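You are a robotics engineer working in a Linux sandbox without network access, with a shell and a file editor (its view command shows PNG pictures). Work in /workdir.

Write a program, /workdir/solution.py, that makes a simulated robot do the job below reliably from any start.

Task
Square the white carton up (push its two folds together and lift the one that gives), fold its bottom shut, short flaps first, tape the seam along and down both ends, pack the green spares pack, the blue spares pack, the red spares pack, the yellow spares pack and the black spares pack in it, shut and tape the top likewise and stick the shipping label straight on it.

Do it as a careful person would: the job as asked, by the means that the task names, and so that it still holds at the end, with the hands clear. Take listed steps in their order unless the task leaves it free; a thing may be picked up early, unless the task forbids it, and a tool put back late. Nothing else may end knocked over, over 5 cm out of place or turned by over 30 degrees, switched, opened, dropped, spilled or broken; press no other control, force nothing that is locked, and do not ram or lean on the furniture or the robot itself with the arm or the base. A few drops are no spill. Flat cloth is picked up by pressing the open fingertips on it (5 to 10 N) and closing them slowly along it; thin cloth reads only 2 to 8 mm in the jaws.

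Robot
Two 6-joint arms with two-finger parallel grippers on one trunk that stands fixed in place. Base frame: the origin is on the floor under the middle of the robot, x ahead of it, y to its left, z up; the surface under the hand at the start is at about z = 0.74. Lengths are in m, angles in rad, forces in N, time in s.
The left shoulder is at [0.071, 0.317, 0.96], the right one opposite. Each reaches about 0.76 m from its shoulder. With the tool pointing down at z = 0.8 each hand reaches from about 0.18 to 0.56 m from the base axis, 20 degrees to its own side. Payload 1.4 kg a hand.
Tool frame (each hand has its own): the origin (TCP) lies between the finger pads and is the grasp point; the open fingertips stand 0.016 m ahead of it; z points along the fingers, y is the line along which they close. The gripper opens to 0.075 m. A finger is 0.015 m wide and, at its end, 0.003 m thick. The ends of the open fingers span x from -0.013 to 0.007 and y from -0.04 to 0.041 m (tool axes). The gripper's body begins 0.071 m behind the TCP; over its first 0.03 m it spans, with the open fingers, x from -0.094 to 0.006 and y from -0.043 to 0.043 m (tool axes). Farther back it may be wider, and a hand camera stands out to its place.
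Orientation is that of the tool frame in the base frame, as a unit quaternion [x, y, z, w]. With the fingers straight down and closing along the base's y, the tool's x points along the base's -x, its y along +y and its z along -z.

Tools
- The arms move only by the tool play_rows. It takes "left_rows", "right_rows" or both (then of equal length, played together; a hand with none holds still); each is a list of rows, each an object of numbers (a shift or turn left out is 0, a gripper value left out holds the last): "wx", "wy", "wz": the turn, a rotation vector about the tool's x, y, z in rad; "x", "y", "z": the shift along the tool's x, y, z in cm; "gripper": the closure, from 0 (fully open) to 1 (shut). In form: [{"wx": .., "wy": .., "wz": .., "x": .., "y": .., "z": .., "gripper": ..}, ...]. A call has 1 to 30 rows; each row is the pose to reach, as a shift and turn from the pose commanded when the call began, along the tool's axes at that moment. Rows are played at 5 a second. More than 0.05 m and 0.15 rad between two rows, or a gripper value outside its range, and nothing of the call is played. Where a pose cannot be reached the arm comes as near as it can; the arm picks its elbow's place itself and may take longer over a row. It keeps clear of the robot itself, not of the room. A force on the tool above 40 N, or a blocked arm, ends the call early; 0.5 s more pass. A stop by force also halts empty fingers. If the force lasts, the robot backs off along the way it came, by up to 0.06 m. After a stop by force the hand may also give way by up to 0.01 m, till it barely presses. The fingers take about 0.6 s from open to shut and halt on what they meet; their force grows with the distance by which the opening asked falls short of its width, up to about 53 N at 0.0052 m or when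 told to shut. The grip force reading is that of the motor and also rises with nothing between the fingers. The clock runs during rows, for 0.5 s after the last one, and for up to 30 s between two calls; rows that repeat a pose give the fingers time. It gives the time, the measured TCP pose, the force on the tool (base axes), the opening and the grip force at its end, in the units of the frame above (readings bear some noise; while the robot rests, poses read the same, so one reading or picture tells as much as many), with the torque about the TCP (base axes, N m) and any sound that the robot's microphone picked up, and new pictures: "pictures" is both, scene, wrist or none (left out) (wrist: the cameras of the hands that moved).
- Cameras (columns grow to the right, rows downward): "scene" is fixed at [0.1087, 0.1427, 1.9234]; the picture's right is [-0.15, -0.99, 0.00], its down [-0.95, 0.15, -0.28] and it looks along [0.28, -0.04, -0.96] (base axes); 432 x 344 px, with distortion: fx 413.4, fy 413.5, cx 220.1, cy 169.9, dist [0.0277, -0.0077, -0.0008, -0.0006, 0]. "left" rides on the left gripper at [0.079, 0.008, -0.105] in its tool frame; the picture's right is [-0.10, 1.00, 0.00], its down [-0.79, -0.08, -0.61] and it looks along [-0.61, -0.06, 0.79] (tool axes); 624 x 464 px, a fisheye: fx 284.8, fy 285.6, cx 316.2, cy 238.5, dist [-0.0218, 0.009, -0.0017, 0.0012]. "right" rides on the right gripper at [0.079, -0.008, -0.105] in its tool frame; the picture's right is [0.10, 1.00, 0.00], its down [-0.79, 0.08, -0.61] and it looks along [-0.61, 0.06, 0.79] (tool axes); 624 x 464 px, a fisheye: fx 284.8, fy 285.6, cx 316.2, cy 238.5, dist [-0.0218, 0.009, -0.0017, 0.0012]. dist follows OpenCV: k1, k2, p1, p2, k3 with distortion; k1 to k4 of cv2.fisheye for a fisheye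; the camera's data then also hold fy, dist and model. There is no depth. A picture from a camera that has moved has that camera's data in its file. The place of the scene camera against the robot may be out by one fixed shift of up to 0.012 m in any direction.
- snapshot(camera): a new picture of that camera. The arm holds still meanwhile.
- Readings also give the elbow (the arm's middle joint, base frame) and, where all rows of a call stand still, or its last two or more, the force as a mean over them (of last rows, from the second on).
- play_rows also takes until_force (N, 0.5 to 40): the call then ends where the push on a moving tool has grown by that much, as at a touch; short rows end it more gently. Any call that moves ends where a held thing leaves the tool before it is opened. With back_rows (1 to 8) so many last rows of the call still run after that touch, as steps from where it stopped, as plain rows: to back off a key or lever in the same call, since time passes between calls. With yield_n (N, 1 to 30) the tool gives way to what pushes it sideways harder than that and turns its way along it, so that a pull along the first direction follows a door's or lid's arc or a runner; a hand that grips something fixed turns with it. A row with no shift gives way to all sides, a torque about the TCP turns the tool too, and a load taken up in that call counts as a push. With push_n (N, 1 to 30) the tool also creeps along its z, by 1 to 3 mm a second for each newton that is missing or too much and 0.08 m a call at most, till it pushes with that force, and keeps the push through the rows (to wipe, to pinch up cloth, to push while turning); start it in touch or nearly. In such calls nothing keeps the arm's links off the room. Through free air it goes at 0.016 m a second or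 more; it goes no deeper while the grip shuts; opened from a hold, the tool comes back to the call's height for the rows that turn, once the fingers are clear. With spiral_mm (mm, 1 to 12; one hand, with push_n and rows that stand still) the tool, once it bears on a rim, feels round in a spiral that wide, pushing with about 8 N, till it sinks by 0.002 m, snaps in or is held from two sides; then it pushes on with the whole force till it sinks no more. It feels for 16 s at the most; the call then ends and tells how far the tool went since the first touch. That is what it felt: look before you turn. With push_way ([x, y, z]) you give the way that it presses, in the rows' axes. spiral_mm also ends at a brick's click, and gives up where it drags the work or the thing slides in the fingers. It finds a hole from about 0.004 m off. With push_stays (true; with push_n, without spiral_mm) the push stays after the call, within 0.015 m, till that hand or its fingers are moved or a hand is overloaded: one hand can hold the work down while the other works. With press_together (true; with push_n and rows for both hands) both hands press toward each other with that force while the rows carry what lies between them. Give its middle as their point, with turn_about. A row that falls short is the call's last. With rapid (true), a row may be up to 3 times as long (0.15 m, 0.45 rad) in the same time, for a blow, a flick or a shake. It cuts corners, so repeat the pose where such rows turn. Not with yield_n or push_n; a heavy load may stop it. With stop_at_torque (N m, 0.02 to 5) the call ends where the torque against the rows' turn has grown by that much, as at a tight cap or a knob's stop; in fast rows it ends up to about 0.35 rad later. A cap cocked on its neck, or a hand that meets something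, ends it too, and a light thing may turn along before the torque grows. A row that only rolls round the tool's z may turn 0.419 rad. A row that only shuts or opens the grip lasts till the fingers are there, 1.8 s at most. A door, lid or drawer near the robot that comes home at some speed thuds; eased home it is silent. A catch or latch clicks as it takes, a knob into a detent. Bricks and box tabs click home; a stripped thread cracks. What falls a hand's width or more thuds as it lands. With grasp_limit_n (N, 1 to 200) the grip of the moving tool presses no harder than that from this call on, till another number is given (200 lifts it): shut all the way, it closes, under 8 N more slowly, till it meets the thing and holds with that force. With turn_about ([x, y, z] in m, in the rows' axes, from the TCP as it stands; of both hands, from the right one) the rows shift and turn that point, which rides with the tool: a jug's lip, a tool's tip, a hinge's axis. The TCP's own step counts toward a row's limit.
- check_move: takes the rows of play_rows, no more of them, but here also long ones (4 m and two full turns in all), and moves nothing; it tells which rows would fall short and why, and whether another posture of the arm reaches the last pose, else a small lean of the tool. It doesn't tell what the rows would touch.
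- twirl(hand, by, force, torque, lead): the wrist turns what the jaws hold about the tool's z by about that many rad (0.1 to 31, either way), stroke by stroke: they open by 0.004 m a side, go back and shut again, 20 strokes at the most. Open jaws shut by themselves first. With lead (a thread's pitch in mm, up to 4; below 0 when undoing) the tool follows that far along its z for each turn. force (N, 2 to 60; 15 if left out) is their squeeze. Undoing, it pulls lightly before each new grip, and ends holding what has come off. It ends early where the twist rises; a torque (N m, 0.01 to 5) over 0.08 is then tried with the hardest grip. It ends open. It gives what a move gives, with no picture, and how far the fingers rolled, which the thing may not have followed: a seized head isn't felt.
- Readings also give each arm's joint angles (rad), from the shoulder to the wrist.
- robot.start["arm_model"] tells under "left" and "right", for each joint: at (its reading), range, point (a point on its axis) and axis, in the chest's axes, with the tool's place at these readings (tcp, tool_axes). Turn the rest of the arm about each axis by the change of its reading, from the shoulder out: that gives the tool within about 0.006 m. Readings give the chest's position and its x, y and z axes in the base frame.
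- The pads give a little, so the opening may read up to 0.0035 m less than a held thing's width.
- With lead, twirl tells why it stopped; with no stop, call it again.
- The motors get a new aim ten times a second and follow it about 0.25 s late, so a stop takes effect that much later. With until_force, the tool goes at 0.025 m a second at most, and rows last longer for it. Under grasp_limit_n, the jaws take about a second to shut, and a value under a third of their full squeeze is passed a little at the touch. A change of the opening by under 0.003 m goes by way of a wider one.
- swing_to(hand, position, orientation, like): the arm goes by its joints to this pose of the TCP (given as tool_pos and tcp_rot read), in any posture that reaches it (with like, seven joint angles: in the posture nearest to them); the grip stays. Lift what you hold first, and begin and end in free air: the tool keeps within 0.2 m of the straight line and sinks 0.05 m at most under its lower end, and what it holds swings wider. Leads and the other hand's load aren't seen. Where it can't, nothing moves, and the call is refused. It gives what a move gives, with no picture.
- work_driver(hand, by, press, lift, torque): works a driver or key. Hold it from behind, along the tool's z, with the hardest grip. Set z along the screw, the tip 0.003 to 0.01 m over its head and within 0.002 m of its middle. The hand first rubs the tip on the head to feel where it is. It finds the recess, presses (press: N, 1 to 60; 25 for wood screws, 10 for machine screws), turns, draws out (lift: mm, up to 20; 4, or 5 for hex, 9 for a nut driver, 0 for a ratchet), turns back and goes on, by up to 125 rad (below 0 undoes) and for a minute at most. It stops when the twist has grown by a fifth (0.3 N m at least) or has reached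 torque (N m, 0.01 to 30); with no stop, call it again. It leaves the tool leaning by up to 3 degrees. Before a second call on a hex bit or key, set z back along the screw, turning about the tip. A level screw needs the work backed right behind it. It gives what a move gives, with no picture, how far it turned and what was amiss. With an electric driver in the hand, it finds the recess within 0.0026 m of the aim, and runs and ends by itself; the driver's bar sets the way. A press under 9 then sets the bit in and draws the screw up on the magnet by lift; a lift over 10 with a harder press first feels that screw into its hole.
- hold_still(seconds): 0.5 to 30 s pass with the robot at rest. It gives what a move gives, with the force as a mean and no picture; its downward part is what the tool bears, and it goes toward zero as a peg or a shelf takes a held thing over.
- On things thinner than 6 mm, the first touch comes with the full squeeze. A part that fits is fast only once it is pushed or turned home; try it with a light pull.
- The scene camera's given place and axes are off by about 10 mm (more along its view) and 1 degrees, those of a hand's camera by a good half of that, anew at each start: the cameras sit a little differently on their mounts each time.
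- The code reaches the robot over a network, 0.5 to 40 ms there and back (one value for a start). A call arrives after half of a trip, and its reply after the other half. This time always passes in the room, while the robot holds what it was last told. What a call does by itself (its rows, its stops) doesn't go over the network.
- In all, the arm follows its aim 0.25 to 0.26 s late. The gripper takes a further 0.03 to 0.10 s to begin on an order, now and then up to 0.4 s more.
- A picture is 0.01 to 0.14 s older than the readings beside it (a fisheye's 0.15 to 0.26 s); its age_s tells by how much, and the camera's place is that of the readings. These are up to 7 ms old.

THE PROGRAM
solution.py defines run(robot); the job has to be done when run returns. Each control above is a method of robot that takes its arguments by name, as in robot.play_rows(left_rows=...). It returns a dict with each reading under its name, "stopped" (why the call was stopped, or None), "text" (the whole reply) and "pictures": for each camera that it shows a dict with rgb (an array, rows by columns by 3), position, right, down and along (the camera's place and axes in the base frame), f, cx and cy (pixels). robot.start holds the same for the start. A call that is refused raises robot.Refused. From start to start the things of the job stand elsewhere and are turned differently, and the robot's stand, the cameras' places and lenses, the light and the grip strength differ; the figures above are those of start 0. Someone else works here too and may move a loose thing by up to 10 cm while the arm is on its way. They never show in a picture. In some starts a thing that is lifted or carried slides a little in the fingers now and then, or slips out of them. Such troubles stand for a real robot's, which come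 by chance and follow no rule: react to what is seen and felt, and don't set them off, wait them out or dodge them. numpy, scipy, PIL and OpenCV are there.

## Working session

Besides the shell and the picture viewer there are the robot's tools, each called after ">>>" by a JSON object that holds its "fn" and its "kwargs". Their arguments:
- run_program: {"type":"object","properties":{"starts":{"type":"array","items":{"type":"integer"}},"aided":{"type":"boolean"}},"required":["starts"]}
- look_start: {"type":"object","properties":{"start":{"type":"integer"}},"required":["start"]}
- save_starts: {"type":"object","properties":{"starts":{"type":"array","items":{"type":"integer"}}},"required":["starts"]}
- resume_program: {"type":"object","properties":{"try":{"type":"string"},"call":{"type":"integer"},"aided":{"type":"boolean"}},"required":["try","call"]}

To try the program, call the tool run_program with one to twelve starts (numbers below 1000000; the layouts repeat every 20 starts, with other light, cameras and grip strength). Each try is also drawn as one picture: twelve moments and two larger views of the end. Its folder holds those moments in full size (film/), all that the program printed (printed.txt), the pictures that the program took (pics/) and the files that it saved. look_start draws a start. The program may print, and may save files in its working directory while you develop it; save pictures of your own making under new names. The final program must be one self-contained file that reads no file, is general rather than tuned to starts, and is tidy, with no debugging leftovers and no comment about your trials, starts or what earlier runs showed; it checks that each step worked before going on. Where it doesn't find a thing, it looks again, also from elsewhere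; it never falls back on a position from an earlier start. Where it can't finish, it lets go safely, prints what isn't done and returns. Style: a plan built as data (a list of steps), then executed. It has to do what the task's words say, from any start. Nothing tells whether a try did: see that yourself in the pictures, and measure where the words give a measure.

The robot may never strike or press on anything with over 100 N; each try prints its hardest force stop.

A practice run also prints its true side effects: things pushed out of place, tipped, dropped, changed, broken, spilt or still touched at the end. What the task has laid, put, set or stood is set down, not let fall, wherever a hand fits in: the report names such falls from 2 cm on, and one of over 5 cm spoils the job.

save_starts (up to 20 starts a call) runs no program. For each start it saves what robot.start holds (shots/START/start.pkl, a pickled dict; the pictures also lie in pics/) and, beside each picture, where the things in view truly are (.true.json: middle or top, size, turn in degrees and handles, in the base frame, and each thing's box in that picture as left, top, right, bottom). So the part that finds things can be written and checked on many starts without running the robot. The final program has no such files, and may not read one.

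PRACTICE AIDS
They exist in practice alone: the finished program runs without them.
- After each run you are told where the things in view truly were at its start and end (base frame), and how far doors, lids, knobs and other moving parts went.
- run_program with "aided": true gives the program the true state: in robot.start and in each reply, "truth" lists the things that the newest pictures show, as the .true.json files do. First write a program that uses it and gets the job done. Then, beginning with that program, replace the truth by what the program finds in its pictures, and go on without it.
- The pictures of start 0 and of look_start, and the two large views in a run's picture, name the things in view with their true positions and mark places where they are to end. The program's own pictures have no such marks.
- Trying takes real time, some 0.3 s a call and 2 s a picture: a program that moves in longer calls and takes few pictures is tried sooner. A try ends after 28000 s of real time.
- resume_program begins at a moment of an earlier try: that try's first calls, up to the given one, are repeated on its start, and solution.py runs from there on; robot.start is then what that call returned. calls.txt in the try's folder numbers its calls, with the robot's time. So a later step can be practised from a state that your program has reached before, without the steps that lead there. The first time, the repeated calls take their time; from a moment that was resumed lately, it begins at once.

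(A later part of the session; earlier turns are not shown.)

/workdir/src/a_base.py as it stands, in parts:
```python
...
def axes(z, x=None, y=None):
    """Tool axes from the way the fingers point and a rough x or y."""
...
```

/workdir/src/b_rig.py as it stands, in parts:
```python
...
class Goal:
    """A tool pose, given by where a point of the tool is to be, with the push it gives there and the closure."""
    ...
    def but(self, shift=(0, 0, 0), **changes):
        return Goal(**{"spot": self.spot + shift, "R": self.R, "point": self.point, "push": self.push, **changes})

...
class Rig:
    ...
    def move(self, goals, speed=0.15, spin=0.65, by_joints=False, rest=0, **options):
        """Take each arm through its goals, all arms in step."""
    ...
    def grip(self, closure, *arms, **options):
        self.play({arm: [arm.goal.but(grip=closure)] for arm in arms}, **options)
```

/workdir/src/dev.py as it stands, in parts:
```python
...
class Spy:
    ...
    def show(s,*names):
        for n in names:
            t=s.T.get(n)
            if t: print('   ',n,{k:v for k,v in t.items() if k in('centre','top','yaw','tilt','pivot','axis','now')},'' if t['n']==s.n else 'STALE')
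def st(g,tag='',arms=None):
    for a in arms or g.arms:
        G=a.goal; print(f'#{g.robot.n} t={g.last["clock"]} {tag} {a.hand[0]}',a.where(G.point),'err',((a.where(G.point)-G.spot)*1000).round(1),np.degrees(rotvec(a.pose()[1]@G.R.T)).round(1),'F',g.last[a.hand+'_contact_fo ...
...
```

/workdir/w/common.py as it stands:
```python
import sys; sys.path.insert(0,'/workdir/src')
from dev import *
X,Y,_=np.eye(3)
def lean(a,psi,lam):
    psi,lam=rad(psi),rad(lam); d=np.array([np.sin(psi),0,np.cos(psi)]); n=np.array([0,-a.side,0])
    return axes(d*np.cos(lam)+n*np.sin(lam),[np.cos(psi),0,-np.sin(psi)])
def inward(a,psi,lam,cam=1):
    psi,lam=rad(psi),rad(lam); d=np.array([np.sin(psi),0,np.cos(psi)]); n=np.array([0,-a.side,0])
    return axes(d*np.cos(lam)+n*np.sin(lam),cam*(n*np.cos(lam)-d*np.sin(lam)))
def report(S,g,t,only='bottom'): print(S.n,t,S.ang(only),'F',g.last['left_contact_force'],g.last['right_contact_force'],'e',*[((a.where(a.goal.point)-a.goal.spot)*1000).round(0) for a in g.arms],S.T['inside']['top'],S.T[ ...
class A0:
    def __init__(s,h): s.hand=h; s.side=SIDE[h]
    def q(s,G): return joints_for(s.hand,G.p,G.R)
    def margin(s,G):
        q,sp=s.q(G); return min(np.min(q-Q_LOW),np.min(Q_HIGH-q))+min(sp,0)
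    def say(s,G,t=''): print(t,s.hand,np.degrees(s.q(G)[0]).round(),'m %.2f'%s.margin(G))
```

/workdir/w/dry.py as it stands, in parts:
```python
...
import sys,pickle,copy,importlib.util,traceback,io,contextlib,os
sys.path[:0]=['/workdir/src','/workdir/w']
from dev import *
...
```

>>> {"fn": "resume_program", "kwargs": {"try": "033_start0", "call": 87, "aided": true}}

```text
start 0: the program ran to its end; ended at 185 s after 41 calls; force stops 0; side effects: ship carton left bottom is still touched; ship carton front bottom is still touched; ship gun is still touched; picture: runs/040_start0/film.png
truly, at the start (base frame, m): white carton middle [0.366, 0.153, 0.742], turned -73.0 degrees; spares pack middle [0.649, 0.178, 0.76], turned 89.0 degrees; white carton inside top [0.323, 0.14, 0.828], turned -73.0 degrees; spares pack middle [0.455, 0.547, 0.756], turned 20.0 degrees; spares pack middle [0.442, 0.365, 0.753], turned -110.0 degrees; spares pack middle [0.551, 0.447, 0.755], turned -124.0 degrees; spares pack middle [0.594, 0.312, 0.752], turned -43.0 degrees; shipping label middle [0.622, -0.415, 0.815], turned -126.0 degrees; white carton back bottom flap middle [0.324, -0.037, 0.752], turned to 0.0 degrees (shut 90.0, open 0.0); white carton back wall middle [0.414, -0.01, 0.752], turned to 178.0 degrees (shut 90.0, open 0.0); white carton front bottom flap middle [0.276, 0.126, 0.742], turned to 0.0 degrees (shut 90.0, open 0.0); white carton left bottom flap middle [0.269, 0.161, 0.749], turned to 0.0 degrees (shut 90.0, open 0.0); white carton back top flap middle [0.504, 0.017, 0.752], turned to 0.0 degrees (shut 90.0, open 0.0); white carton left wall middle [0.356, 0.187, 0.749], turned to 2.0 degrees (shut 90.0, open 0.0);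 white carton front top flap middle [0.456, 0.18, 0.742], turned to 0.0 degrees (shut 90.0, open 0.0); red tape gun middle [0.463, -0.256, 0.769], turned 2.0 degrees
truly, at the end (base frame, m): white carton middle [0.411, -0.046, 0.876], turned -78.0 degrees; spares pack middle [0.649, 0.178, 0.76], turned 89.0 degrees; white carton inside top [0.496, -0.029, 0.921], turned -78.0 degrees; spares pack middle [0.455, 0.547, 0.756], turned 20.0 degrees; spares pack middle [0.442, 0.365, 0.753], turned -110.0 degrees; spares pack middle [0.551, 0.447, 0.755], turned -124.0 degrees; spares pack middle [0.594, 0.312, 0.752], turned -43.0 degrees; shipping label middle [0.622, -0.415, 0.815], turned -126.0 degrees; white carton left bottom flap middle [0.48, 0.047, 0.925], turned to 87.2 degrees (shut 90.0, open 0.0); red tape gun middle [0.546, -0.261, 0.997], turned 107.0 degrees; white carton left wall middle [0.471, 0.09, 0.876], turned to 89.3 degrees (shut 90.0, open 0.0); white carton front bottom flap middle [0.438, -0.041, 0.96], turned to 40.4 degrees (shut 90.0, open 0.0); white carton left top flap middle [0.471, 0.09, 0.786], turned to -0.0 degrees (shut 90.0, open 0.0); white carton back bottom flap middle [0.561, -0.017, 0.965], turned to 29.0 degrees (shut 90.0, open 0.0); white carton right bottom flap middle [0.512, -0.107, 0.926], turned to 86.1 degrees (shut 90.0, open 0.0); white carton back wall middle [0.581, -0.013, 0.876], turned to 90.7 degrees (shut 90.0, open 0.0)
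truly, parts that move: white carton back bottom flap turns from 90 (shut) to 0 (open) degrees: 0 at the start, 0 to 79.1 on the way, 29 at the end; white carton back wall turns from 90 (shut) to 0 (open) degrees: 178 at the start, 90.3 to 178 on the way, 90.7 at the end; white carton front bottom flap turns from 90 (shut) to 0 (open) degrees: 0 at the start, 0 to 80.5 on the way, 40.4 at the end; white carton left bottom flap turns from 90 (shut) to 0 (open) degrees: 0 at the start, 0 to 89.4 on the way, 87.2 at the end; white carton back top flap turns from 90 (shut) to 0 (open) degrees: 0 at the start, 0 to 2.4 on the way, 1.5 at the end; white carton left wall turns from 90 (shut) to 0 (open) degrees: 2 at the start, 2 to 89.7 on the way, 89.3 at the end; white carton front top flap turns from 90 (shut) to 0 (open) degrees: 0 at the start, -3.3 to 1 on the way, -3.3 at the end; white carton right bottom flap turns from 90 (shut) to 0 (open) degrees: 88.9 at the start, 85.4 to 89.5 on the way, 86.1 at the end
89 dragged  bbf=57 bw=92 fbf=0 lbf=86 lw=88 rbf=89 rw=88 F [1.3, -3.1, 2.7] [-0.3, 0.3, -1.8] e [-4. -4.  1.] [-3. -0. -2.] [0.445, 0.01, 0.925] -89.0
90 80  bbf=79 bw=92 fbf=0 lbf=89 lw=88 rbf=90 rw=88 F [1.3, -1.2, 5.3] [0.3, -0.4, -0.4] e [-3. -1.  0.] [-3. -0. -1.] [0.445, 0.01, 0.925] -89.0
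91 42  bbf=42 bw=92 fbf=0 lbf=84 lw=88 rbf=89 rw=88 F [0.5, -1.1, -0.4] [0.8, 0.7, -0.4] e [6. 1. 7.] [-3. -0. -1.] [0.445, 0.01, 0.925] -89.0
93 out  bbf=38 bw=92 fbf=0 lbf=84 lw=88 rbf=89 rw=88 F [2.6, -1.0, -0.9] [-0.7, -0.6, -1.0] e [2. 2. 2.] [-3. -0. -1.] [0.445, 0.01, 0.925] -89.0
101 near  bbf=38 bw=92 fbf=0 lbf=84 lw=88 rbf=89 F [-1.9, 1.5, 0.4] [0.2, 0.3, -1.1] e [-1.  1. -1.] [-3. -0. -1.] [0.471, -0.03, 0.921] -72.0
102 30  bbf=29 bw=90 fbf=24 lbf=84 lw=90 rbf=85 F [-2.7, 1.6, 1.5] [-0.3, -0.5, -1.8] e [6. 0. 4.] [-3. -0. -1.] [0.484, -0.031, 0.925] -72.0
103 60  bbf=29 bw=90 fbf=55 lbf=88 lw=90 rbf=87 F [-2.6, 1.0, 2.3] [-0.4, 0.3, 1.3] e [2. 1. 3.] [-3. -0. -1.] [0.478, -0.033, 0.924] -72.0
104 83  bbf=29 bw=91 fbf=80 lbf=89 lw=89 rbf=89 F [-2.8, -0.2, 4.1] [0.7, 0.3, -1.0] e [ 2. -0.  3.] [-3. -0. -1.] [0.478, -0.033, 0.922] -71.0
105 47  bbf=29 bw=91 fbf=46 lbf=88 lw=89 rbf=87 F [3.1, -0.5, -0.1] [0.5, -0.5, 0.0] e [-1. -1.  1.] [-3. -0. -1.] [0.472, -0.033, 0.923] -72.0
107 out  bbf=29 bw=91 fbf=39 lbf=88 lw=89 rbf=87 F [3.2, 0.0, -1.3] [0.3, 0.3, 0.4] e [1. 1. 2.] [-3. -0. -1.] [0.473, -0.033, 0.921] -72.0
112 0.05  bbf=29 bw=91 fbf=44 lbf=88 lw=89 rbf=87 rw=89 F [4.4, -0.6, 1.8] [0.2, -0.3, -0.3] e [-3.  1.  1.] [-3. -0. -1.] [0.473, -0.033, 0.921] -72.0
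113 0.035  bbf=29 bw=91 fbf=44 lbf=88 lw=89 rbf=86 rw=89 F [-2.2, 0.2, 1.9] [0.3, 0.4, -0.2] e [-12.   9. -12.] [-3. -0. -1.] [0.484, -0.028, 0.921] -76.0
114 0.02  bbf=29 bw=91 fbf=41 lbf=87 lw=89 rbf=86 F [0.3, 0.5, 10.6] [0.4, -0.2, -0.5] e [-22.  15. -21.] [-3. -0. -1.] [0.49, -0.028, 0.921] -78.0
115 0  bbf=29 bw=91 fbf=40 lbf=87 lw=89 rbf=86 F [-0.6, 6.3, 36.4] [0.6, 0.0, -0.8] e [-24.  15. -11.] [-3. -0. -1.] [0.492, -0.028, 0.921] -78.0
116 0  bbf=29 bw=91 fbf=40 lbf=87 lw=89 rbf=86 F [-4.0, 8.6, 23.4] [-0.3, 0.2, -0.2] e [-19.  14.  -8.] [-3. -0. -1.] [0.494, -0.028, 0.921] -78.0
#125 t=185.1 hover r [ 0.531 -0.193  0.869] err [-2.2  0.6 -2.3] [0.2 0.4 0. ] F [0.7, -0.8, -2.2] w 0.0218 m 0.68
    red tape gun {'centre': [0.546, -0.261, 0.997], 'yaw': 107.0, 'tilt': 89} 
real 108
```

```bash
cd /workdir; cat > solution.py <<'E'
import sys; sys.path.insert(0,'/workdir/w')
from common import *
@session
def run(S,g):
    L,R=g.arms; c=np.array([.45,-.04,.9265]); Q=rz(rad(18)); rep=lambda t:report(S,g,t)
    def G(p,Rr,point=TIP,push=(0,0,0),**k): return Goal(c+Q@p,Q@Rr,point,Q@push,**k)
    def on(s,al,y,r,d=0): return np.array([s*(.087-r*np.sin(rad(al))+d*np.cos(rad(al))),y,r*np.cos(rad(al))+d*np.sin(rad(al))])
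    def pinch(s,al,out=0,d=0,**k): return G(on(s,al,(.102 if s>0 else .11)+out,.064,d),inward(L,180-s*al,*((45,1) if s>0 else (80,-1))),(0,0,0),**k)
    def find():
        nonlocal c,Q
        g.snap('scene'); T=S.T['inside']; c=np.r_[T['top'][:2],.9265]; Q=rz(rad(T['yaw']+90))
    def press(s,al,d=0,f=0,**k): return G(on(s,al,-.07,.064,.002+d),inward(R,165,18,-1),push=-UP*f,**k)
    def crease(s):
        g.move({R:press(s,80,.045,grip=1),L:pinch(s,81,push=-2*UP)},speed=.08); rep('bent')
        g.move({R:[press(s,80,.005),press(s,80,0,6)]},speed=.06); rep('both')
        g.move({L:pinch(s,80,0,.003,grip=.85)},rest=2); g.move({L:pinch(s,80,.05,.003)},speed=.08); rep('out')
        g.move({R:press(s,90,0,12)},speed=.05); rep('flat')
    g.move({R:press(1,80,.05,grip=1),L:pinch(1,58,push=-2*UP)},by_joints=True,speed=.1); rep('dragged')
    crease(1)
    g.move({L:pinch(1,42,.12,grip=.4).but(UP*.05,grip=.4)}); find()
    g.move({L:pinch(-1,0,.09).but(UP*.03)},by_joints=True); g.move({L:pinch(-1,0,.05)},rest=2); g.snap('scene','left')
    g.move({L:pinch(-1,0)},speed=.08); g.grip(1,L); rep('near')
    g.move({L:[pinch(-1,al) for al in(30,60)]},speed=.05); rep(60)
    g.move({R:press(1,90,.065)},speed=.08)
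    crease(-1)
    g.move({R:[press(-1,90,.06),press(-1,90,.06).but(-Y*.15)]},speed=.08); find(); rep('free')
    def seam(y,z,f=0,**k): return G([0,y,.002+z],inward(L,180,20,-1),push=-UP*f,**k)
    g.move({L:seam(.17,.085,grip=0)},by_joints=True); g.move({L:seam(.09,.07)},rest=2); g.snap('left')
    for z,f in((.035,0),(.02,14),(0,20),(0,14)): g.move({L:seam(.09,z,f)},speed=.05); rep(z)
    g.snap('scene','left'); find()
    a=rad(-75); h=Goal(np.array([0.29,-0.33,0.769])+rz(a)[:,0]*.015,rz(a+np.pi)@DOWN)
    g.move({R:h.but(UP*.1,grip=0)},by_joints=True); g.move({R:h},speed=.08); g.grip(1,R)
    R.load=(3.8,np.array([.07,0,0])); g.move({R:h.but(UP*.2)},rest=2)
    ROL=np.array([0.187,0.03,0.0])
    def gun(y,z,gam,f=(0,0,0)): return G([.004,y,z],axes(X,[0,np.sin(rad(gam)),-np.cos(rad(gam))]),ROL,f)
    g.move({R:[gun(-.27,0,0)]},by_joints=True,rest=2)
    g.move({R:[gun(-.17,-.055,10)]},rest=2); st(g,'hover',[R])
    g.snap('scene','left','right'); S.show('red tape gun')
E
python3 w/dry.py 033_start0 87
```

```text
    red tape gun {'centre': [0.322, -0.383, 0.769], 'yaw': -74.0, 'tilt': 0} STALE
real 0
sim seconds 57
(18, 'left') 0.1 [ -22.    8.  143.  -39.    9. -112.] [0.45  0.067 0.96 ]
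(19, 'left') 0.11 [-16.  20. 159. -81.  12. -97.] [0.426 0.112 0.941]
(21, 'left') -0.42 [ 13.  21.  98. 112.  74. 140.] [0.355 0.208 1.02 ]
(22, 'left') 0.13 [  1.   8. 116.  56.  80.  87.] [0.356 0.143 0.99 ]
(23, 'left') -0.28 [ -3.  51.  71. 104.  83.  74.] [0.412 0.119 0.959]
(25, 'left') -0.87 [  4.  69.  56. 137.  77.  91.] [0.418 0.17  0.941]
(28, 'left') -0.81 [  3.  66.  56. 134.  73.  89.] [0.403 0.152 0.945]
(29, 'left') 0.07 [-25.  34.  54.  84.  18.  61.] [0.443 0.1   0.99 ]
```

>>> {"fn": "resume_program", "kwargs": {"try": "033_start0", "call": 87, "aided": true}}

```text
start 0: the program ran to its end; ended at 192 s after 42 calls; force stops 0; side effects: ship carton front bottom is still touched; ship gun is still touched; ship carton back bottom is still touched; picture: runs/041_start0/film.png
truly, at the start (base frame, m): white carton middle [0.366, 0.153, 0.742], turned -73.0 degrees; spares pack middle [0.649, 0.178, 0.76], turned 89.0 degrees; white carton inside top [0.323, 0.14, 0.828], turned -73.0 degrees; spares pack middle [0.455, 0.547, 0.756], turned 20.0 degrees; spares pack middle [0.442, 0.365, 0.753], turned -110.0 degrees; spares pack middle [0.551, 0.447, 0.755], turned -124.0 degrees; spares pack middle [0.594, 0.312, 0.752], turned -43.0 degrees; shipping label middle [0.622, -0.415, 0.815], turned -126.0 degrees; white carton back bottom flap middle [0.324, -0.037, 0.752], turned to 0.0 degrees (shut 90.0, open 0.0); white carton back wall middle [0.414, -0.01, 0.752], turned to 178.0 degrees (shut 90.0, open 0.0); white carton front bottom flap middle [0.276, 0.126, 0.742], turned to 0.0 degrees (shut 90.0, open 0.0); white carton left bottom flap middle [0.269, 0.161, 0.749], turned to 0.0 degrees (shut 90.0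, open 0.0); white carton back top flap middle [0.504, 0.017, 0.752], turned to 0.0 degrees (shut 90.0, open 0.0); white carton left wall middle [0.356, 0.187, 0.749], turned to 2.0 degrees (shut 90.0, open 0.0); white carton front top flap middle [0.456, 0.18, 0.742], turned to 0.0 degrees (shut 90.0, open 0.0); red tape gun middle [0.463, -0.256, 0.769], turned 2.0 degrees
truly, at the end (base frame, m): white carton middle [0.388, -0.065, 0.876], turned -77.0 degrees; spares pack middle [0.649, 0.178, 0.76], turned 89.0 degrees; white carton inside top [0.472, -0.046, 0.921], turned -77.0 degrees; spares pack middle [0.455, 0.547, 0.756], turned 20.0 degrees; spares pack middle [0.442, 0.365, 0.753], turned -110.0 degrees; spares pack middle [0.551, 0.447, 0.755], turned -124.0 degrees; spares pack middle [0.594, 0.312, 0.752], turned -43.0 degrees; shipping label middle [0.622, -0.415, 0.815], turned -126.0 degrees; white carton left bottom flap middle [0.455, 0.03, 0.924], turned to 89.1 degrees (shut 90.0, open 0.0); red tape gun middle [0.533, -0.275, 0.999], turned 104.0 degrees; white carton left wall middle [0.446, 0.072, 0.876], turned to 89.4 degrees (shut 90.0, open 0.0); white carton front bottom flap middle [0.429, -0.056, 0.938], turned to 75.9 degrees (shut 90.0, open 0.0); white carton back bottom flap middle [0.521, -0.036, 0.95], turned to 58.7 degrees (shut 90.0, open 0.0); white carton left top flap middle [0.446, 0.072, 0.786], turned to -0.0 degrees (shut 90.0, open 0.0); white carton back wall middle [0.557, -0.028, 0.876], turned to 90.6 degrees (shut 90.0, open 0.0); white carton right bottom flap middle [0.49, -0.123, 0.924], turned to 88.8 degrees (shut 90.0, open 0.0)
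truly, parts that move: white carton back bottom flap turns from 90 (shut) to 0 (open) degrees: 0 at the start, 0 to 90.3 on the way, 58.7 at the end; white carton back wall turns from 90 (shut) to 0 (open) degrees: 178 at the start, 90.6 to 178 on the way, 90.6 at the end; white carton front bottom flap turns from 90 (shut) to 0 (open) degrees: 0 at the start, -0.7 to 90.3 on the way, 75.9 at the end; white carton left bottom flap turns from 90 (shut) to 0 (open) degrees: 0 at the start, 0 to 90.1 on the way, 89.1 at the end; white carton back top flap turns from 90 (shut) to 0 (open) degrees: 0 at the start, -0.1 to 1.7 on the way, 1.7 at the end; white carton left wall turns from 90 (shut) to 0 (open) degrees: 2 at the start, 2 to 89.4 on the way, 89.4 at the end; white carton front top flap turns from 90 (shut) to 0 (open) degrees: 0 at the start, -3.3 to 0.2 on the way, -0.2 at the end; white carton right bottom flap turns from 90 (shut) to 0 (open) degrees: 88.9 at the start, 88 to 90.1 on the way, 88.8 at the end
2.7, -3.3] e [-2. -2.  0.] [ 0. -1. -1.] [0.439, -0.035, 0.921] -74.0
89 bent  bbf=79 bw=92 fbf=0 lbf=89 lw=88 rbf=90 rw=88 F [-1.3, 1.9, 10.2] [5.1, 3.2, 2.4] e [-2. -1.  1.] [-0.  1. -2.] [0.441, -0.034, 0.921] -73.0
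90 both  bbf=79 bw=92 fbf=0 lbf=89 lw=88 rbf=90 rw=88 F [0.6, 0.5, 7.9] [1.8, 0.8, 10.7] e [-2. -1.  2.] [-6. -3. -1.] [0.441, -0.034, 0.921] -73.0
92 out  bbf=80 bw=92 fbf=0 lbf=89 lw=88 rbf=90 rw=88 F [1.7, -0.2, -2.6] [-1.3, -0.4, 5.1] e [ 1.  1. -2.] [-5. -2. -1.] [0.442, -0.034, 0.921] -73.0
93 flat  bbf=90 bw=92 fbf=0 lbf=90 lw=88 rbf=90 rw=88 F [3.2, -0.8, -2.0] [0.0, -0.4, 15.5] e [ 0. -0. -2.] [-7. -2. -3.] [0.442, -0.034, 0.921] -73.0
101 near  bbf=90 bw=92 fbf=-1 lbf=90 lw=88 rbf=90 F [0.6, 0.0, 1.0] [-1.3, -0.8, 15.7] e [ 1. -1. -2.] [-6. -1. -4.] [0.443, -0.034, 0.921] -73.0
102 60  bbf=90 bw=91 fbf=57 lbf=90 lw=89 rbf=90 F [-1.5, 0.6, 3.0] [-1.7, -1.0, 14.9] e [2. 0. 1.] [-4. -0. -4.] [0.447, -0.034, 0.921] -74.0
104 bent  bbf=53 bw=91 fbf=80 lbf=89 lw=89 rbf=89 F [-2.2, -1.2, 4.6] [2.9, 1.0, 0.8] e [0. 1. 1.] [-3. -1. -0.] [0.442, -0.035, 0.921] -74.0
105 both  bbf=53 bw=91 fbf=82 lbf=89 lw=89 rbf=89 F [-1.1, -0.7, 1.6] [-0.9, -0.2, 10.5] e [ 0.  1. -1.] [-6. -4. -4.] [0.442, -0.034, 0.921] -74.0
107 out  bbf=53 bw=92 fbf=83 lbf=90 lw=88 rbf=89 F [1.1, -1.6, -2.4] [-1.6, -0.2, 5.1] e [1. 1. 2.] [-6. -2. -5.] [0.442, -0.032, 0.921] -74.0
108 flat  bbf=53 bw=92 fbf=90 lbf=90 lw=88 rbf=90 F [0.2, -0.3, -1.2] [-2.4, 0.3, 19.4] e [-0.  1.  2.] [-5. -2. -4.] [0.444, -0.031, 0.921] -74.0
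110 free  bbf=53 bw=92 fbf=48 lbf=89 lw=88 rbf=89 F [1.1, -0.4, -1.5] [-0.7, 0.3, -1.2] e [-0.  1.  2.] [-1.  0.  0.] [0.454, -0.03, 0.921] -71.0
114 0.035  bbf=53 bw=91 fbf=44 lbf=88 lw=89 rbf=88 rw=89 F [4.7, -3.0, 2.3] [-0.5, -0.1, -0.6] e [-2.  3. -2.] [-1.  0.  1.] [0.471, -0.046, 0.921] -76.0
115 0.02  bbf=53 bw=91 fbf=54 lbf=88 lw=89 rbf=88 rw=89 F [-0.3, 0.3, 4.9] [-0.9, 0.5, -1.3] e [-11.   9.  -9.] [-1.  0.  1.] [0.471, -0.046, 0.921] -77.0
116 0  bbf=59 bw=91 fbf=76 lbf=89 lw=89 rbf=89 rw=89 F [-2.2, 1.6, 25.8] [-0.8, 0.3, -1.3] e [-18.  11.  -5.] [-1.  0.  1.] [0.471, -0.046, 0.921] -77.0
117 0  bbf=59 bw=91 fbf=76 lbf=89 lw=89 rbf=89 rw=89 F [-4.7, 4.2, 18.6] [0.0, 0.6, -0.7] e [-17.   9.  -3.] [-1.  1.  1.] [0.472, -0.046, 0.921] -77.0
#126 t=191.6 hover r [ 0.513 -0.209  0.871] err [-0.7  1.5 -0.8] [0.3 0.5 0.2] F [-0.2, -0.7, -1.5] w 0.0218 m 0.63
    red tape gun {'centre': [0.533, -0.275, 0.999], 'yaw': 104.0, 'tilt': 90} 
real 106
```

```bash
cd /workdir; ls; ls src w; wc -l src/*.py w/*.py; cat src/a_base.py src/b_rig.py
```

```text
pics
runs
shots
solution.py
src
start0
w
src:
__pycache__
a_base.py
b_rig.py
c_cam.py
d_see.py
dev.py

w:
__pycache__
a.png
all.png
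c.py
cal.py
cal0.pkl
cal12.pkl
cal19.pkl
cal2.py
cal3.py
cal4.py
cal5.py
cal7.pkl
calb0.pkl
calb12.pkl
calb19.pkl
calb7.pkl
common.py
dry.py
errors.pkl
exp_long.py
exp_square.py
exp_turn.py
k.py
m.py
ortho.py
s0.png
t.py
tab.py
u.py
  110 src/a_base.py
  164 src/b_rig.py
   55 src/c_cam.py
   89 src/d_see.py
   61 src/dev.py
   12 w/c.py
   36 w/cal.py
   21 w/cal2.py
   31 w/cal3.py
   32 w/cal4.py
   18 w/cal5.py
   16 w/common.py
   33 w/dry.py
   37 w/exp_long.py
   28 w/exp_square.py
   29 w/exp_turn.py
   17 w/k.py
   16 w/m.py
   13 w/ortho.py
   15 w/t.py
   13 w/tab.py
    6 w/u.py
  852 total
import numpy as np
import cv2
from scipy.spatial.transform import Rotation as Rot

UP = np.array([0.0, 0.0, 1.0])
TABLE = 0.74
SIDE = {"left": 1.0, "right": -1.0}
UPPER, FORE, FORE_BEND, WRIST, HAND, CRANK = 0.264, 0.2522, 0.2401, 0.074, 0.1663, 0.044
Q_LOW = np.array([-2.5, -1.53, 0.27, -1.53, -1.53, -2.05])
Q_HIGH = np.array([2.5, 2.05, 3.05, 1.53, 1.53, 2.05])
rad = np.radians


def unit(v):
    v = np.asarray(v, float)
    return v / np.linalg.norm(v)


def rot(axis, angle):
    return cv2.Rodrigues(unit(axis) * float(angle))[0]


def rx(a):
    c, s = np.cos(a), np.sin(a)
    return np.array([[1, 0, 0], [0, c, -s], [0, s, c]])


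def ry(a):
    c, s = np.cos(a), np.sin(a)
    return np.array([[c, 0, s], [0, 1, 0], [-s, 0, c]])


def rz(a):
    c, s = np.cos(a), np.sin(a)
    return np.array([[c, -s, 0], [s, c, 0], [0, 0, 1]])


def turned(v):
    return cv2.Rodrigues(np.asarray(v, float))[0]


def rotvec(R):
    return Rot.from_matrix(R).as_rotvec()


def wrap(a, period=2 * np.pi):
    return (a + period / 2) % period - period / 2


def axes(z, x=None, y=None):
    """Tool axes from the way the fingers point and a rough x or y."""
    z = unit(z)
    if x is None:
        x = np.cross(y, z)
    x = unit(np.asarray(x, float) - z * np.dot(x, z))
    return np.c_[x, np.cross(z, x), z]


def arm_base(hand):
    return np.array([0.06, 0.3 * SIDE[hand], 0.96])


def arm_points(hand, q):
    """Shoulder, elbow, two wrist points and TCP, and the tool's axes."""
    turn = rz(q[0])
    shoulder = arm_base(hand) + turn[:, 0] * 0.02
    elbow = shoulder + turn @ ry(q[1])[:, 2] * UPPER
    wrist = elbow + turn @ ry(q[1] + q[2] - FORE_BEND)[:, 2] * FORE
    R = turn @ ry(q[1] + q[2] + q[3])
    knuckle = wrist + R[:, 2] * WRIST
    R = R @ rx(q[4]) @ rz(q[5])
    return np.array([shoulder, elbow, wrist, knuckle, knuckle + R @ [CRANK, 0, HAND]]), R


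def joints_for(hand, p, R):
    """Joint angles for a tool pose, and a measure of the reach to spare (below 0: too far)."""
    w = p - R @ [CRANK, 0, HAND] - arm_base(hand)
    yaw = np.arctan2(w[1], w[0])
    M = rz(-yaw) @ R
    pitch = np.arctan2(M[0, 2], M[2, 2]) % (2 * np.pi)
    if pitch > 1.75 * np.pi:
        pitch -= 2 * np.pi
    lean = -np.arcsin(np.clip(M[1, 2], -1, 1))
    roll = np.arctan2(M[1, 0], M[1, 1])
    r = np.hypot(w[0], w[1]) - 0.02 - WRIST * np.sin(pitch)
    h = w[2] - WRIST * np.cos(pitch)
    c = (r * r + h * h - UPPER ** 2 - FORE ** 2) / (2 * UPPER * FORE)
    bend = np.arccos(np.clip(c, -1, 1))
    lift = np.arctan2(r, h) - np.arctan2(FORE * np.sin(bend), UPPER + FORE * np.cos(bend))
    q = np.array([yaw, lift, bend + FORE_BEND, pitch - lift - bend - FORE_BEND, lean, roll])
    return q, 3 * (1 - c)


def read_joints(hand, reply):
    a = np.array(reply[hand + "_joint angles"])
    s = -SIDE[hand]
    return np.array([s * a[0], a[1], a[3], a[4], s * (a[5] - np.pi / 2), s * a[6]])


def joint_torques(hand, q, point, force):
    """What a force at a point of the tool (tool axes) amounts to at the joints."""
    P, R = arm_points(hand, q)
    across = rz(q[0])[:, 1]
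    lines = [UP, across, across, across, R @ rz(-q[5])[:, 0], R[:, 2]]
    moments = np.cross(P[4] + R @ point - [arm_base(hand), P[0], P[1], P[2], P[3], P[3]], force)
    return np.einsum("ij,ij->i", lines, moments)


DOWN = axes(-UP, [-1, 0, 0])
TIP = np.array([0.0, 0.0, 0.016])
from a_base import *

STIFFNESS = np.array([250.0, 250.0, 250.0, 12.0, 12.0, 10.0])
STICTION = rad([0.08, 0.2, 0.2, 0.45, 0.55, 0.45])


class Trouble(Exception):
    """A step did not come out as it should."""


class Goal:
    """A tool pose, given by where a point of the tool is to be, with the push it gives there and the closure."""

    def __init__(self, spot, R, point=(0, 0, 0), push=(0, 0, 0), grip=None):
        self.spot, self.R, self.grip = np.array(spot, float), R, grip
        self.point, self.push = np.array(point, float), np.array(push, float)
        self.p = self.spot - R @ self.point

    def but(self, shift=(0, 0, 0), **changes):
        return Goal(**{"spot": self.spot + shift, "R": self.R, "point": self.point, "push": self.push, **changes})

    def toward(self, other, share):
        mix = lambda a, b: a + share * (b - a)
        return Goal(mix(self.p + self.R @ other.point, other.spot), self.R @ turned(share * rotvec(self.R.T @ other.R)),
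                    other.point, mix(self.push, other.push), other.grip)


class Arm:
    """One arm: how its readings are off, what it carries and what it was last told."""

    def __init__(self, hand, reply):
        self.hand, self.side = hand, SIDE[hand]
        self.errors = np.zeros(15)
        self.load = None
        self.trim = np.zeros(6)
        self.drag = np.zeros(6)
        self.read(reply)
        self.told = self.reading
        self.aim = self.q
        self.goal = Goal(*self.pose())
        camera, (p, R) = reply["pictures"][hand], self.reading
        self.eye = R.T @ (camera["position"] - p), R.T @ axes(camera["along"], camera["right"])

    def read(self, reply):
        self.reading = np.array(reply[self.hand + "_tool_pos"]), Rot.from_quat(reply[self.hand + "_tcp_rot"]).as_matrix()
        self.q = joints_for(self.hand, *self.reading)[0]
        self.width = reply[self.hand + "_gripper_width"]

    def pose(self, q=None, errors=None):
        """Where the tool truly is at these motor angles."""
        errors = self.errors if errors is None else errors
        P, R = arm_points(self.hand, (self.q if q is None else q) + errors[:6])
        return P[4] + errors[6:9], R

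    def camera(self, q, errors=None):
        errors = self.errors if errors is None else errors
        p, R = self.pose(q, errors)
        return p + R @ (self.eye[0] + errors[9:12]), R @ self.eye[1] @ turned(errors[12:])

    def where(self, point=TIP):
        p, R = self.pose()
        return p + R @ point

    def motors(self, goal):
        """Motor angles for a goal, and their least margin to a limit."""
        q, spare = joints_for(self.hand, goal.p - self.errors[6:9], goal.R)
        q = q - self.errors[:6]
        return q, min(np.min(q - Q_LOW), np.min(Q_HIGH - q)) + min(spare, 0)

    def margin(self, goal):
        return self.motors(goal)[1]

    def order(self, goal):
        """The pose to ask for, so that the soft joints come to rest at the goal."""
        q, margin = self.motors(goal)
        if margin < -0.06:
            raise Trouble(f"the {self.hand} hand does not reach {goal.spot.round(3)}")
        torque = joint_torques(self.hand, q + self.errors[:6], goal.point, goal.push)
        if self.load:
            torque = torque + joint_torques(self.hand, q + self.errors[:6], self.load[1], UP * self.load[0])
        self.drag = np.clip(self.drag + 3 * (q - self.aim), -STICTION, STICTION)
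        self.aim = q
        P, R = arm_points(self.hand, np.clip(q + torque / STIFFNESS + self.drag + self.trim, Q_LOW - 0.01, Q_HIGH + 0.01))
        return P[4], R


class Rig:
    """Both arms, moved by goals in the base frame."""

    def __init__(self, robot):
        self.robot = robot
        self.left, self.right = self.arms = [Arm(hand, robot.start) for hand in SIDE]

    def note(self, reply):
        self.last = reply
        for arm in self.arms:
            arm.read(reply)

    def swing(self, arm, goal):
        """Go to a goal by the joints; this also makes the commanded pose known again."""
        p, R = arm.order(goal)
        self.note(self.robot.swing_to(hand=arm.hand, position=p.tolist(), orientation=Rot.from_matrix(R).as_quat().tolist()))
        self.check_stop([arm])
        arm.told, arm.goal = (p, R), goal

    def check_stop(self, arms):
        if self.last["stopped"]:
            for arm in arms:
                arm.told, arm.aim, arm.goal = arm.reading, arm.q, Goal(*arm.pose())
            raise Trouble("the move was stopped: " + self.last["stopped"])

    def between(self, arm, a, b, share, by_joints):
        goal = a.toward(b, share)
        if by_joints and share < 1:
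            qa, qb = arm.motors(a)[0], arm.motors(b)[0]
            p, R = arm.pose(qa + share * (qb - qa))
            goal = Goal(p + R @ goal.point, R, goal.point, goal.push, goal.grip)
        return goal

    def move(self, goals, speed=0.15, spin=0.65, by_joints=False, rest=0, **options):
        """Take each arm through its goals, all arms in step."""
        goals = {arm: [arm.goal] + (g if isinstance(g, list) else [g]) for arm, g in goals.items()}
        paths = {arm: [] for arm in goals}
        for k in range(1, max(map(len, goals.values()))):
            legs = {arm: (g[min(k - 1, len(g) - 1)], g[min(k, len(g) - 1)]) for arm, g in goals.items()}
            seconds = 0.2
            for arm, leg in legs.items():
                probe = [self.between(arm, *leg, share, by_joints) for share in np.linspace(0, 1, 7 if by_joints else 2)]
                for a, b in zip(probe, probe[1:]):
                    seconds = max(seconds, (len(probe) - 1) * max(np.linalg.norm(b.p - a.p) / speed, np.linalg.norm(rotvec(a.R.T @ b.R)) / spin))
            n = int(np.ceil(5 * seconds - 1e-6))
            for arm, leg in legs.items():
                paths[arm] += [self.between(arm, *leg, (i + 1) / n, by_joints) for i in range(n)]
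        self.play({arm: path + path[-1:] * rest for arm, path in paths.items()}, **options)

    def play(self, paths, **options):
        steps, before = [], {arm: Goal(*arm.told) for arm in paths}
        for goals in zip(*paths.values()):
            now = {arm: Goal(*arm.order(goal), grip=goal.grip) for arm, goal in zip(paths, goals)}
            n = int(1 + max(max(np.linalg.norm(now[arm].p - before[arm].p) / 0.049,
                                np.linalg.norm(rotvec(before[arm].R.T @ now[arm].R)) / 0.147) for arm in paths))
            steps += [{arm: before[arm].toward(now[arm], (i + 1) / n) for arm in paths} for i in range(n)]
            before = now
        while steps:
            rows = {arm.hand + "_rows": [] for arm in paths}
            count = 0
            for step in steps[:30]:
                turns = {arm: rotvec(arm.told[1].T @ step[arm].R) for arm in paths}
                if max(map(np.linalg.norm, turns.values())) > 2.6:
                    break
                count += 1
                for arm, goal in step.items():
                    values = [*(100 * arm.told[1].T @ (goal.p - arm.told[0])), *turns[arm]] + [goal.grip] * (goal.grip is not None)
                    rows[arm.hand + "_rows"].append(dict(zip(("x", "y", "z", "wx", "wy", "wz", "gripper"), map(float, values))))
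            self.note(self.robot.play_rows(**rows, **options))
            self.check_stop(paths)
            for arm, goal in steps[count - 1].items():
                arm.told = goal.p, goal.R
            steps = steps[count:]
        for arm, path in paths.items():
            arm.goal = path[-1].but()

    def grip(self, closure, *arms, **options):
        self.play({arm: [arm.goal.but(grip=closure)] for arm in arms}, **options)
```

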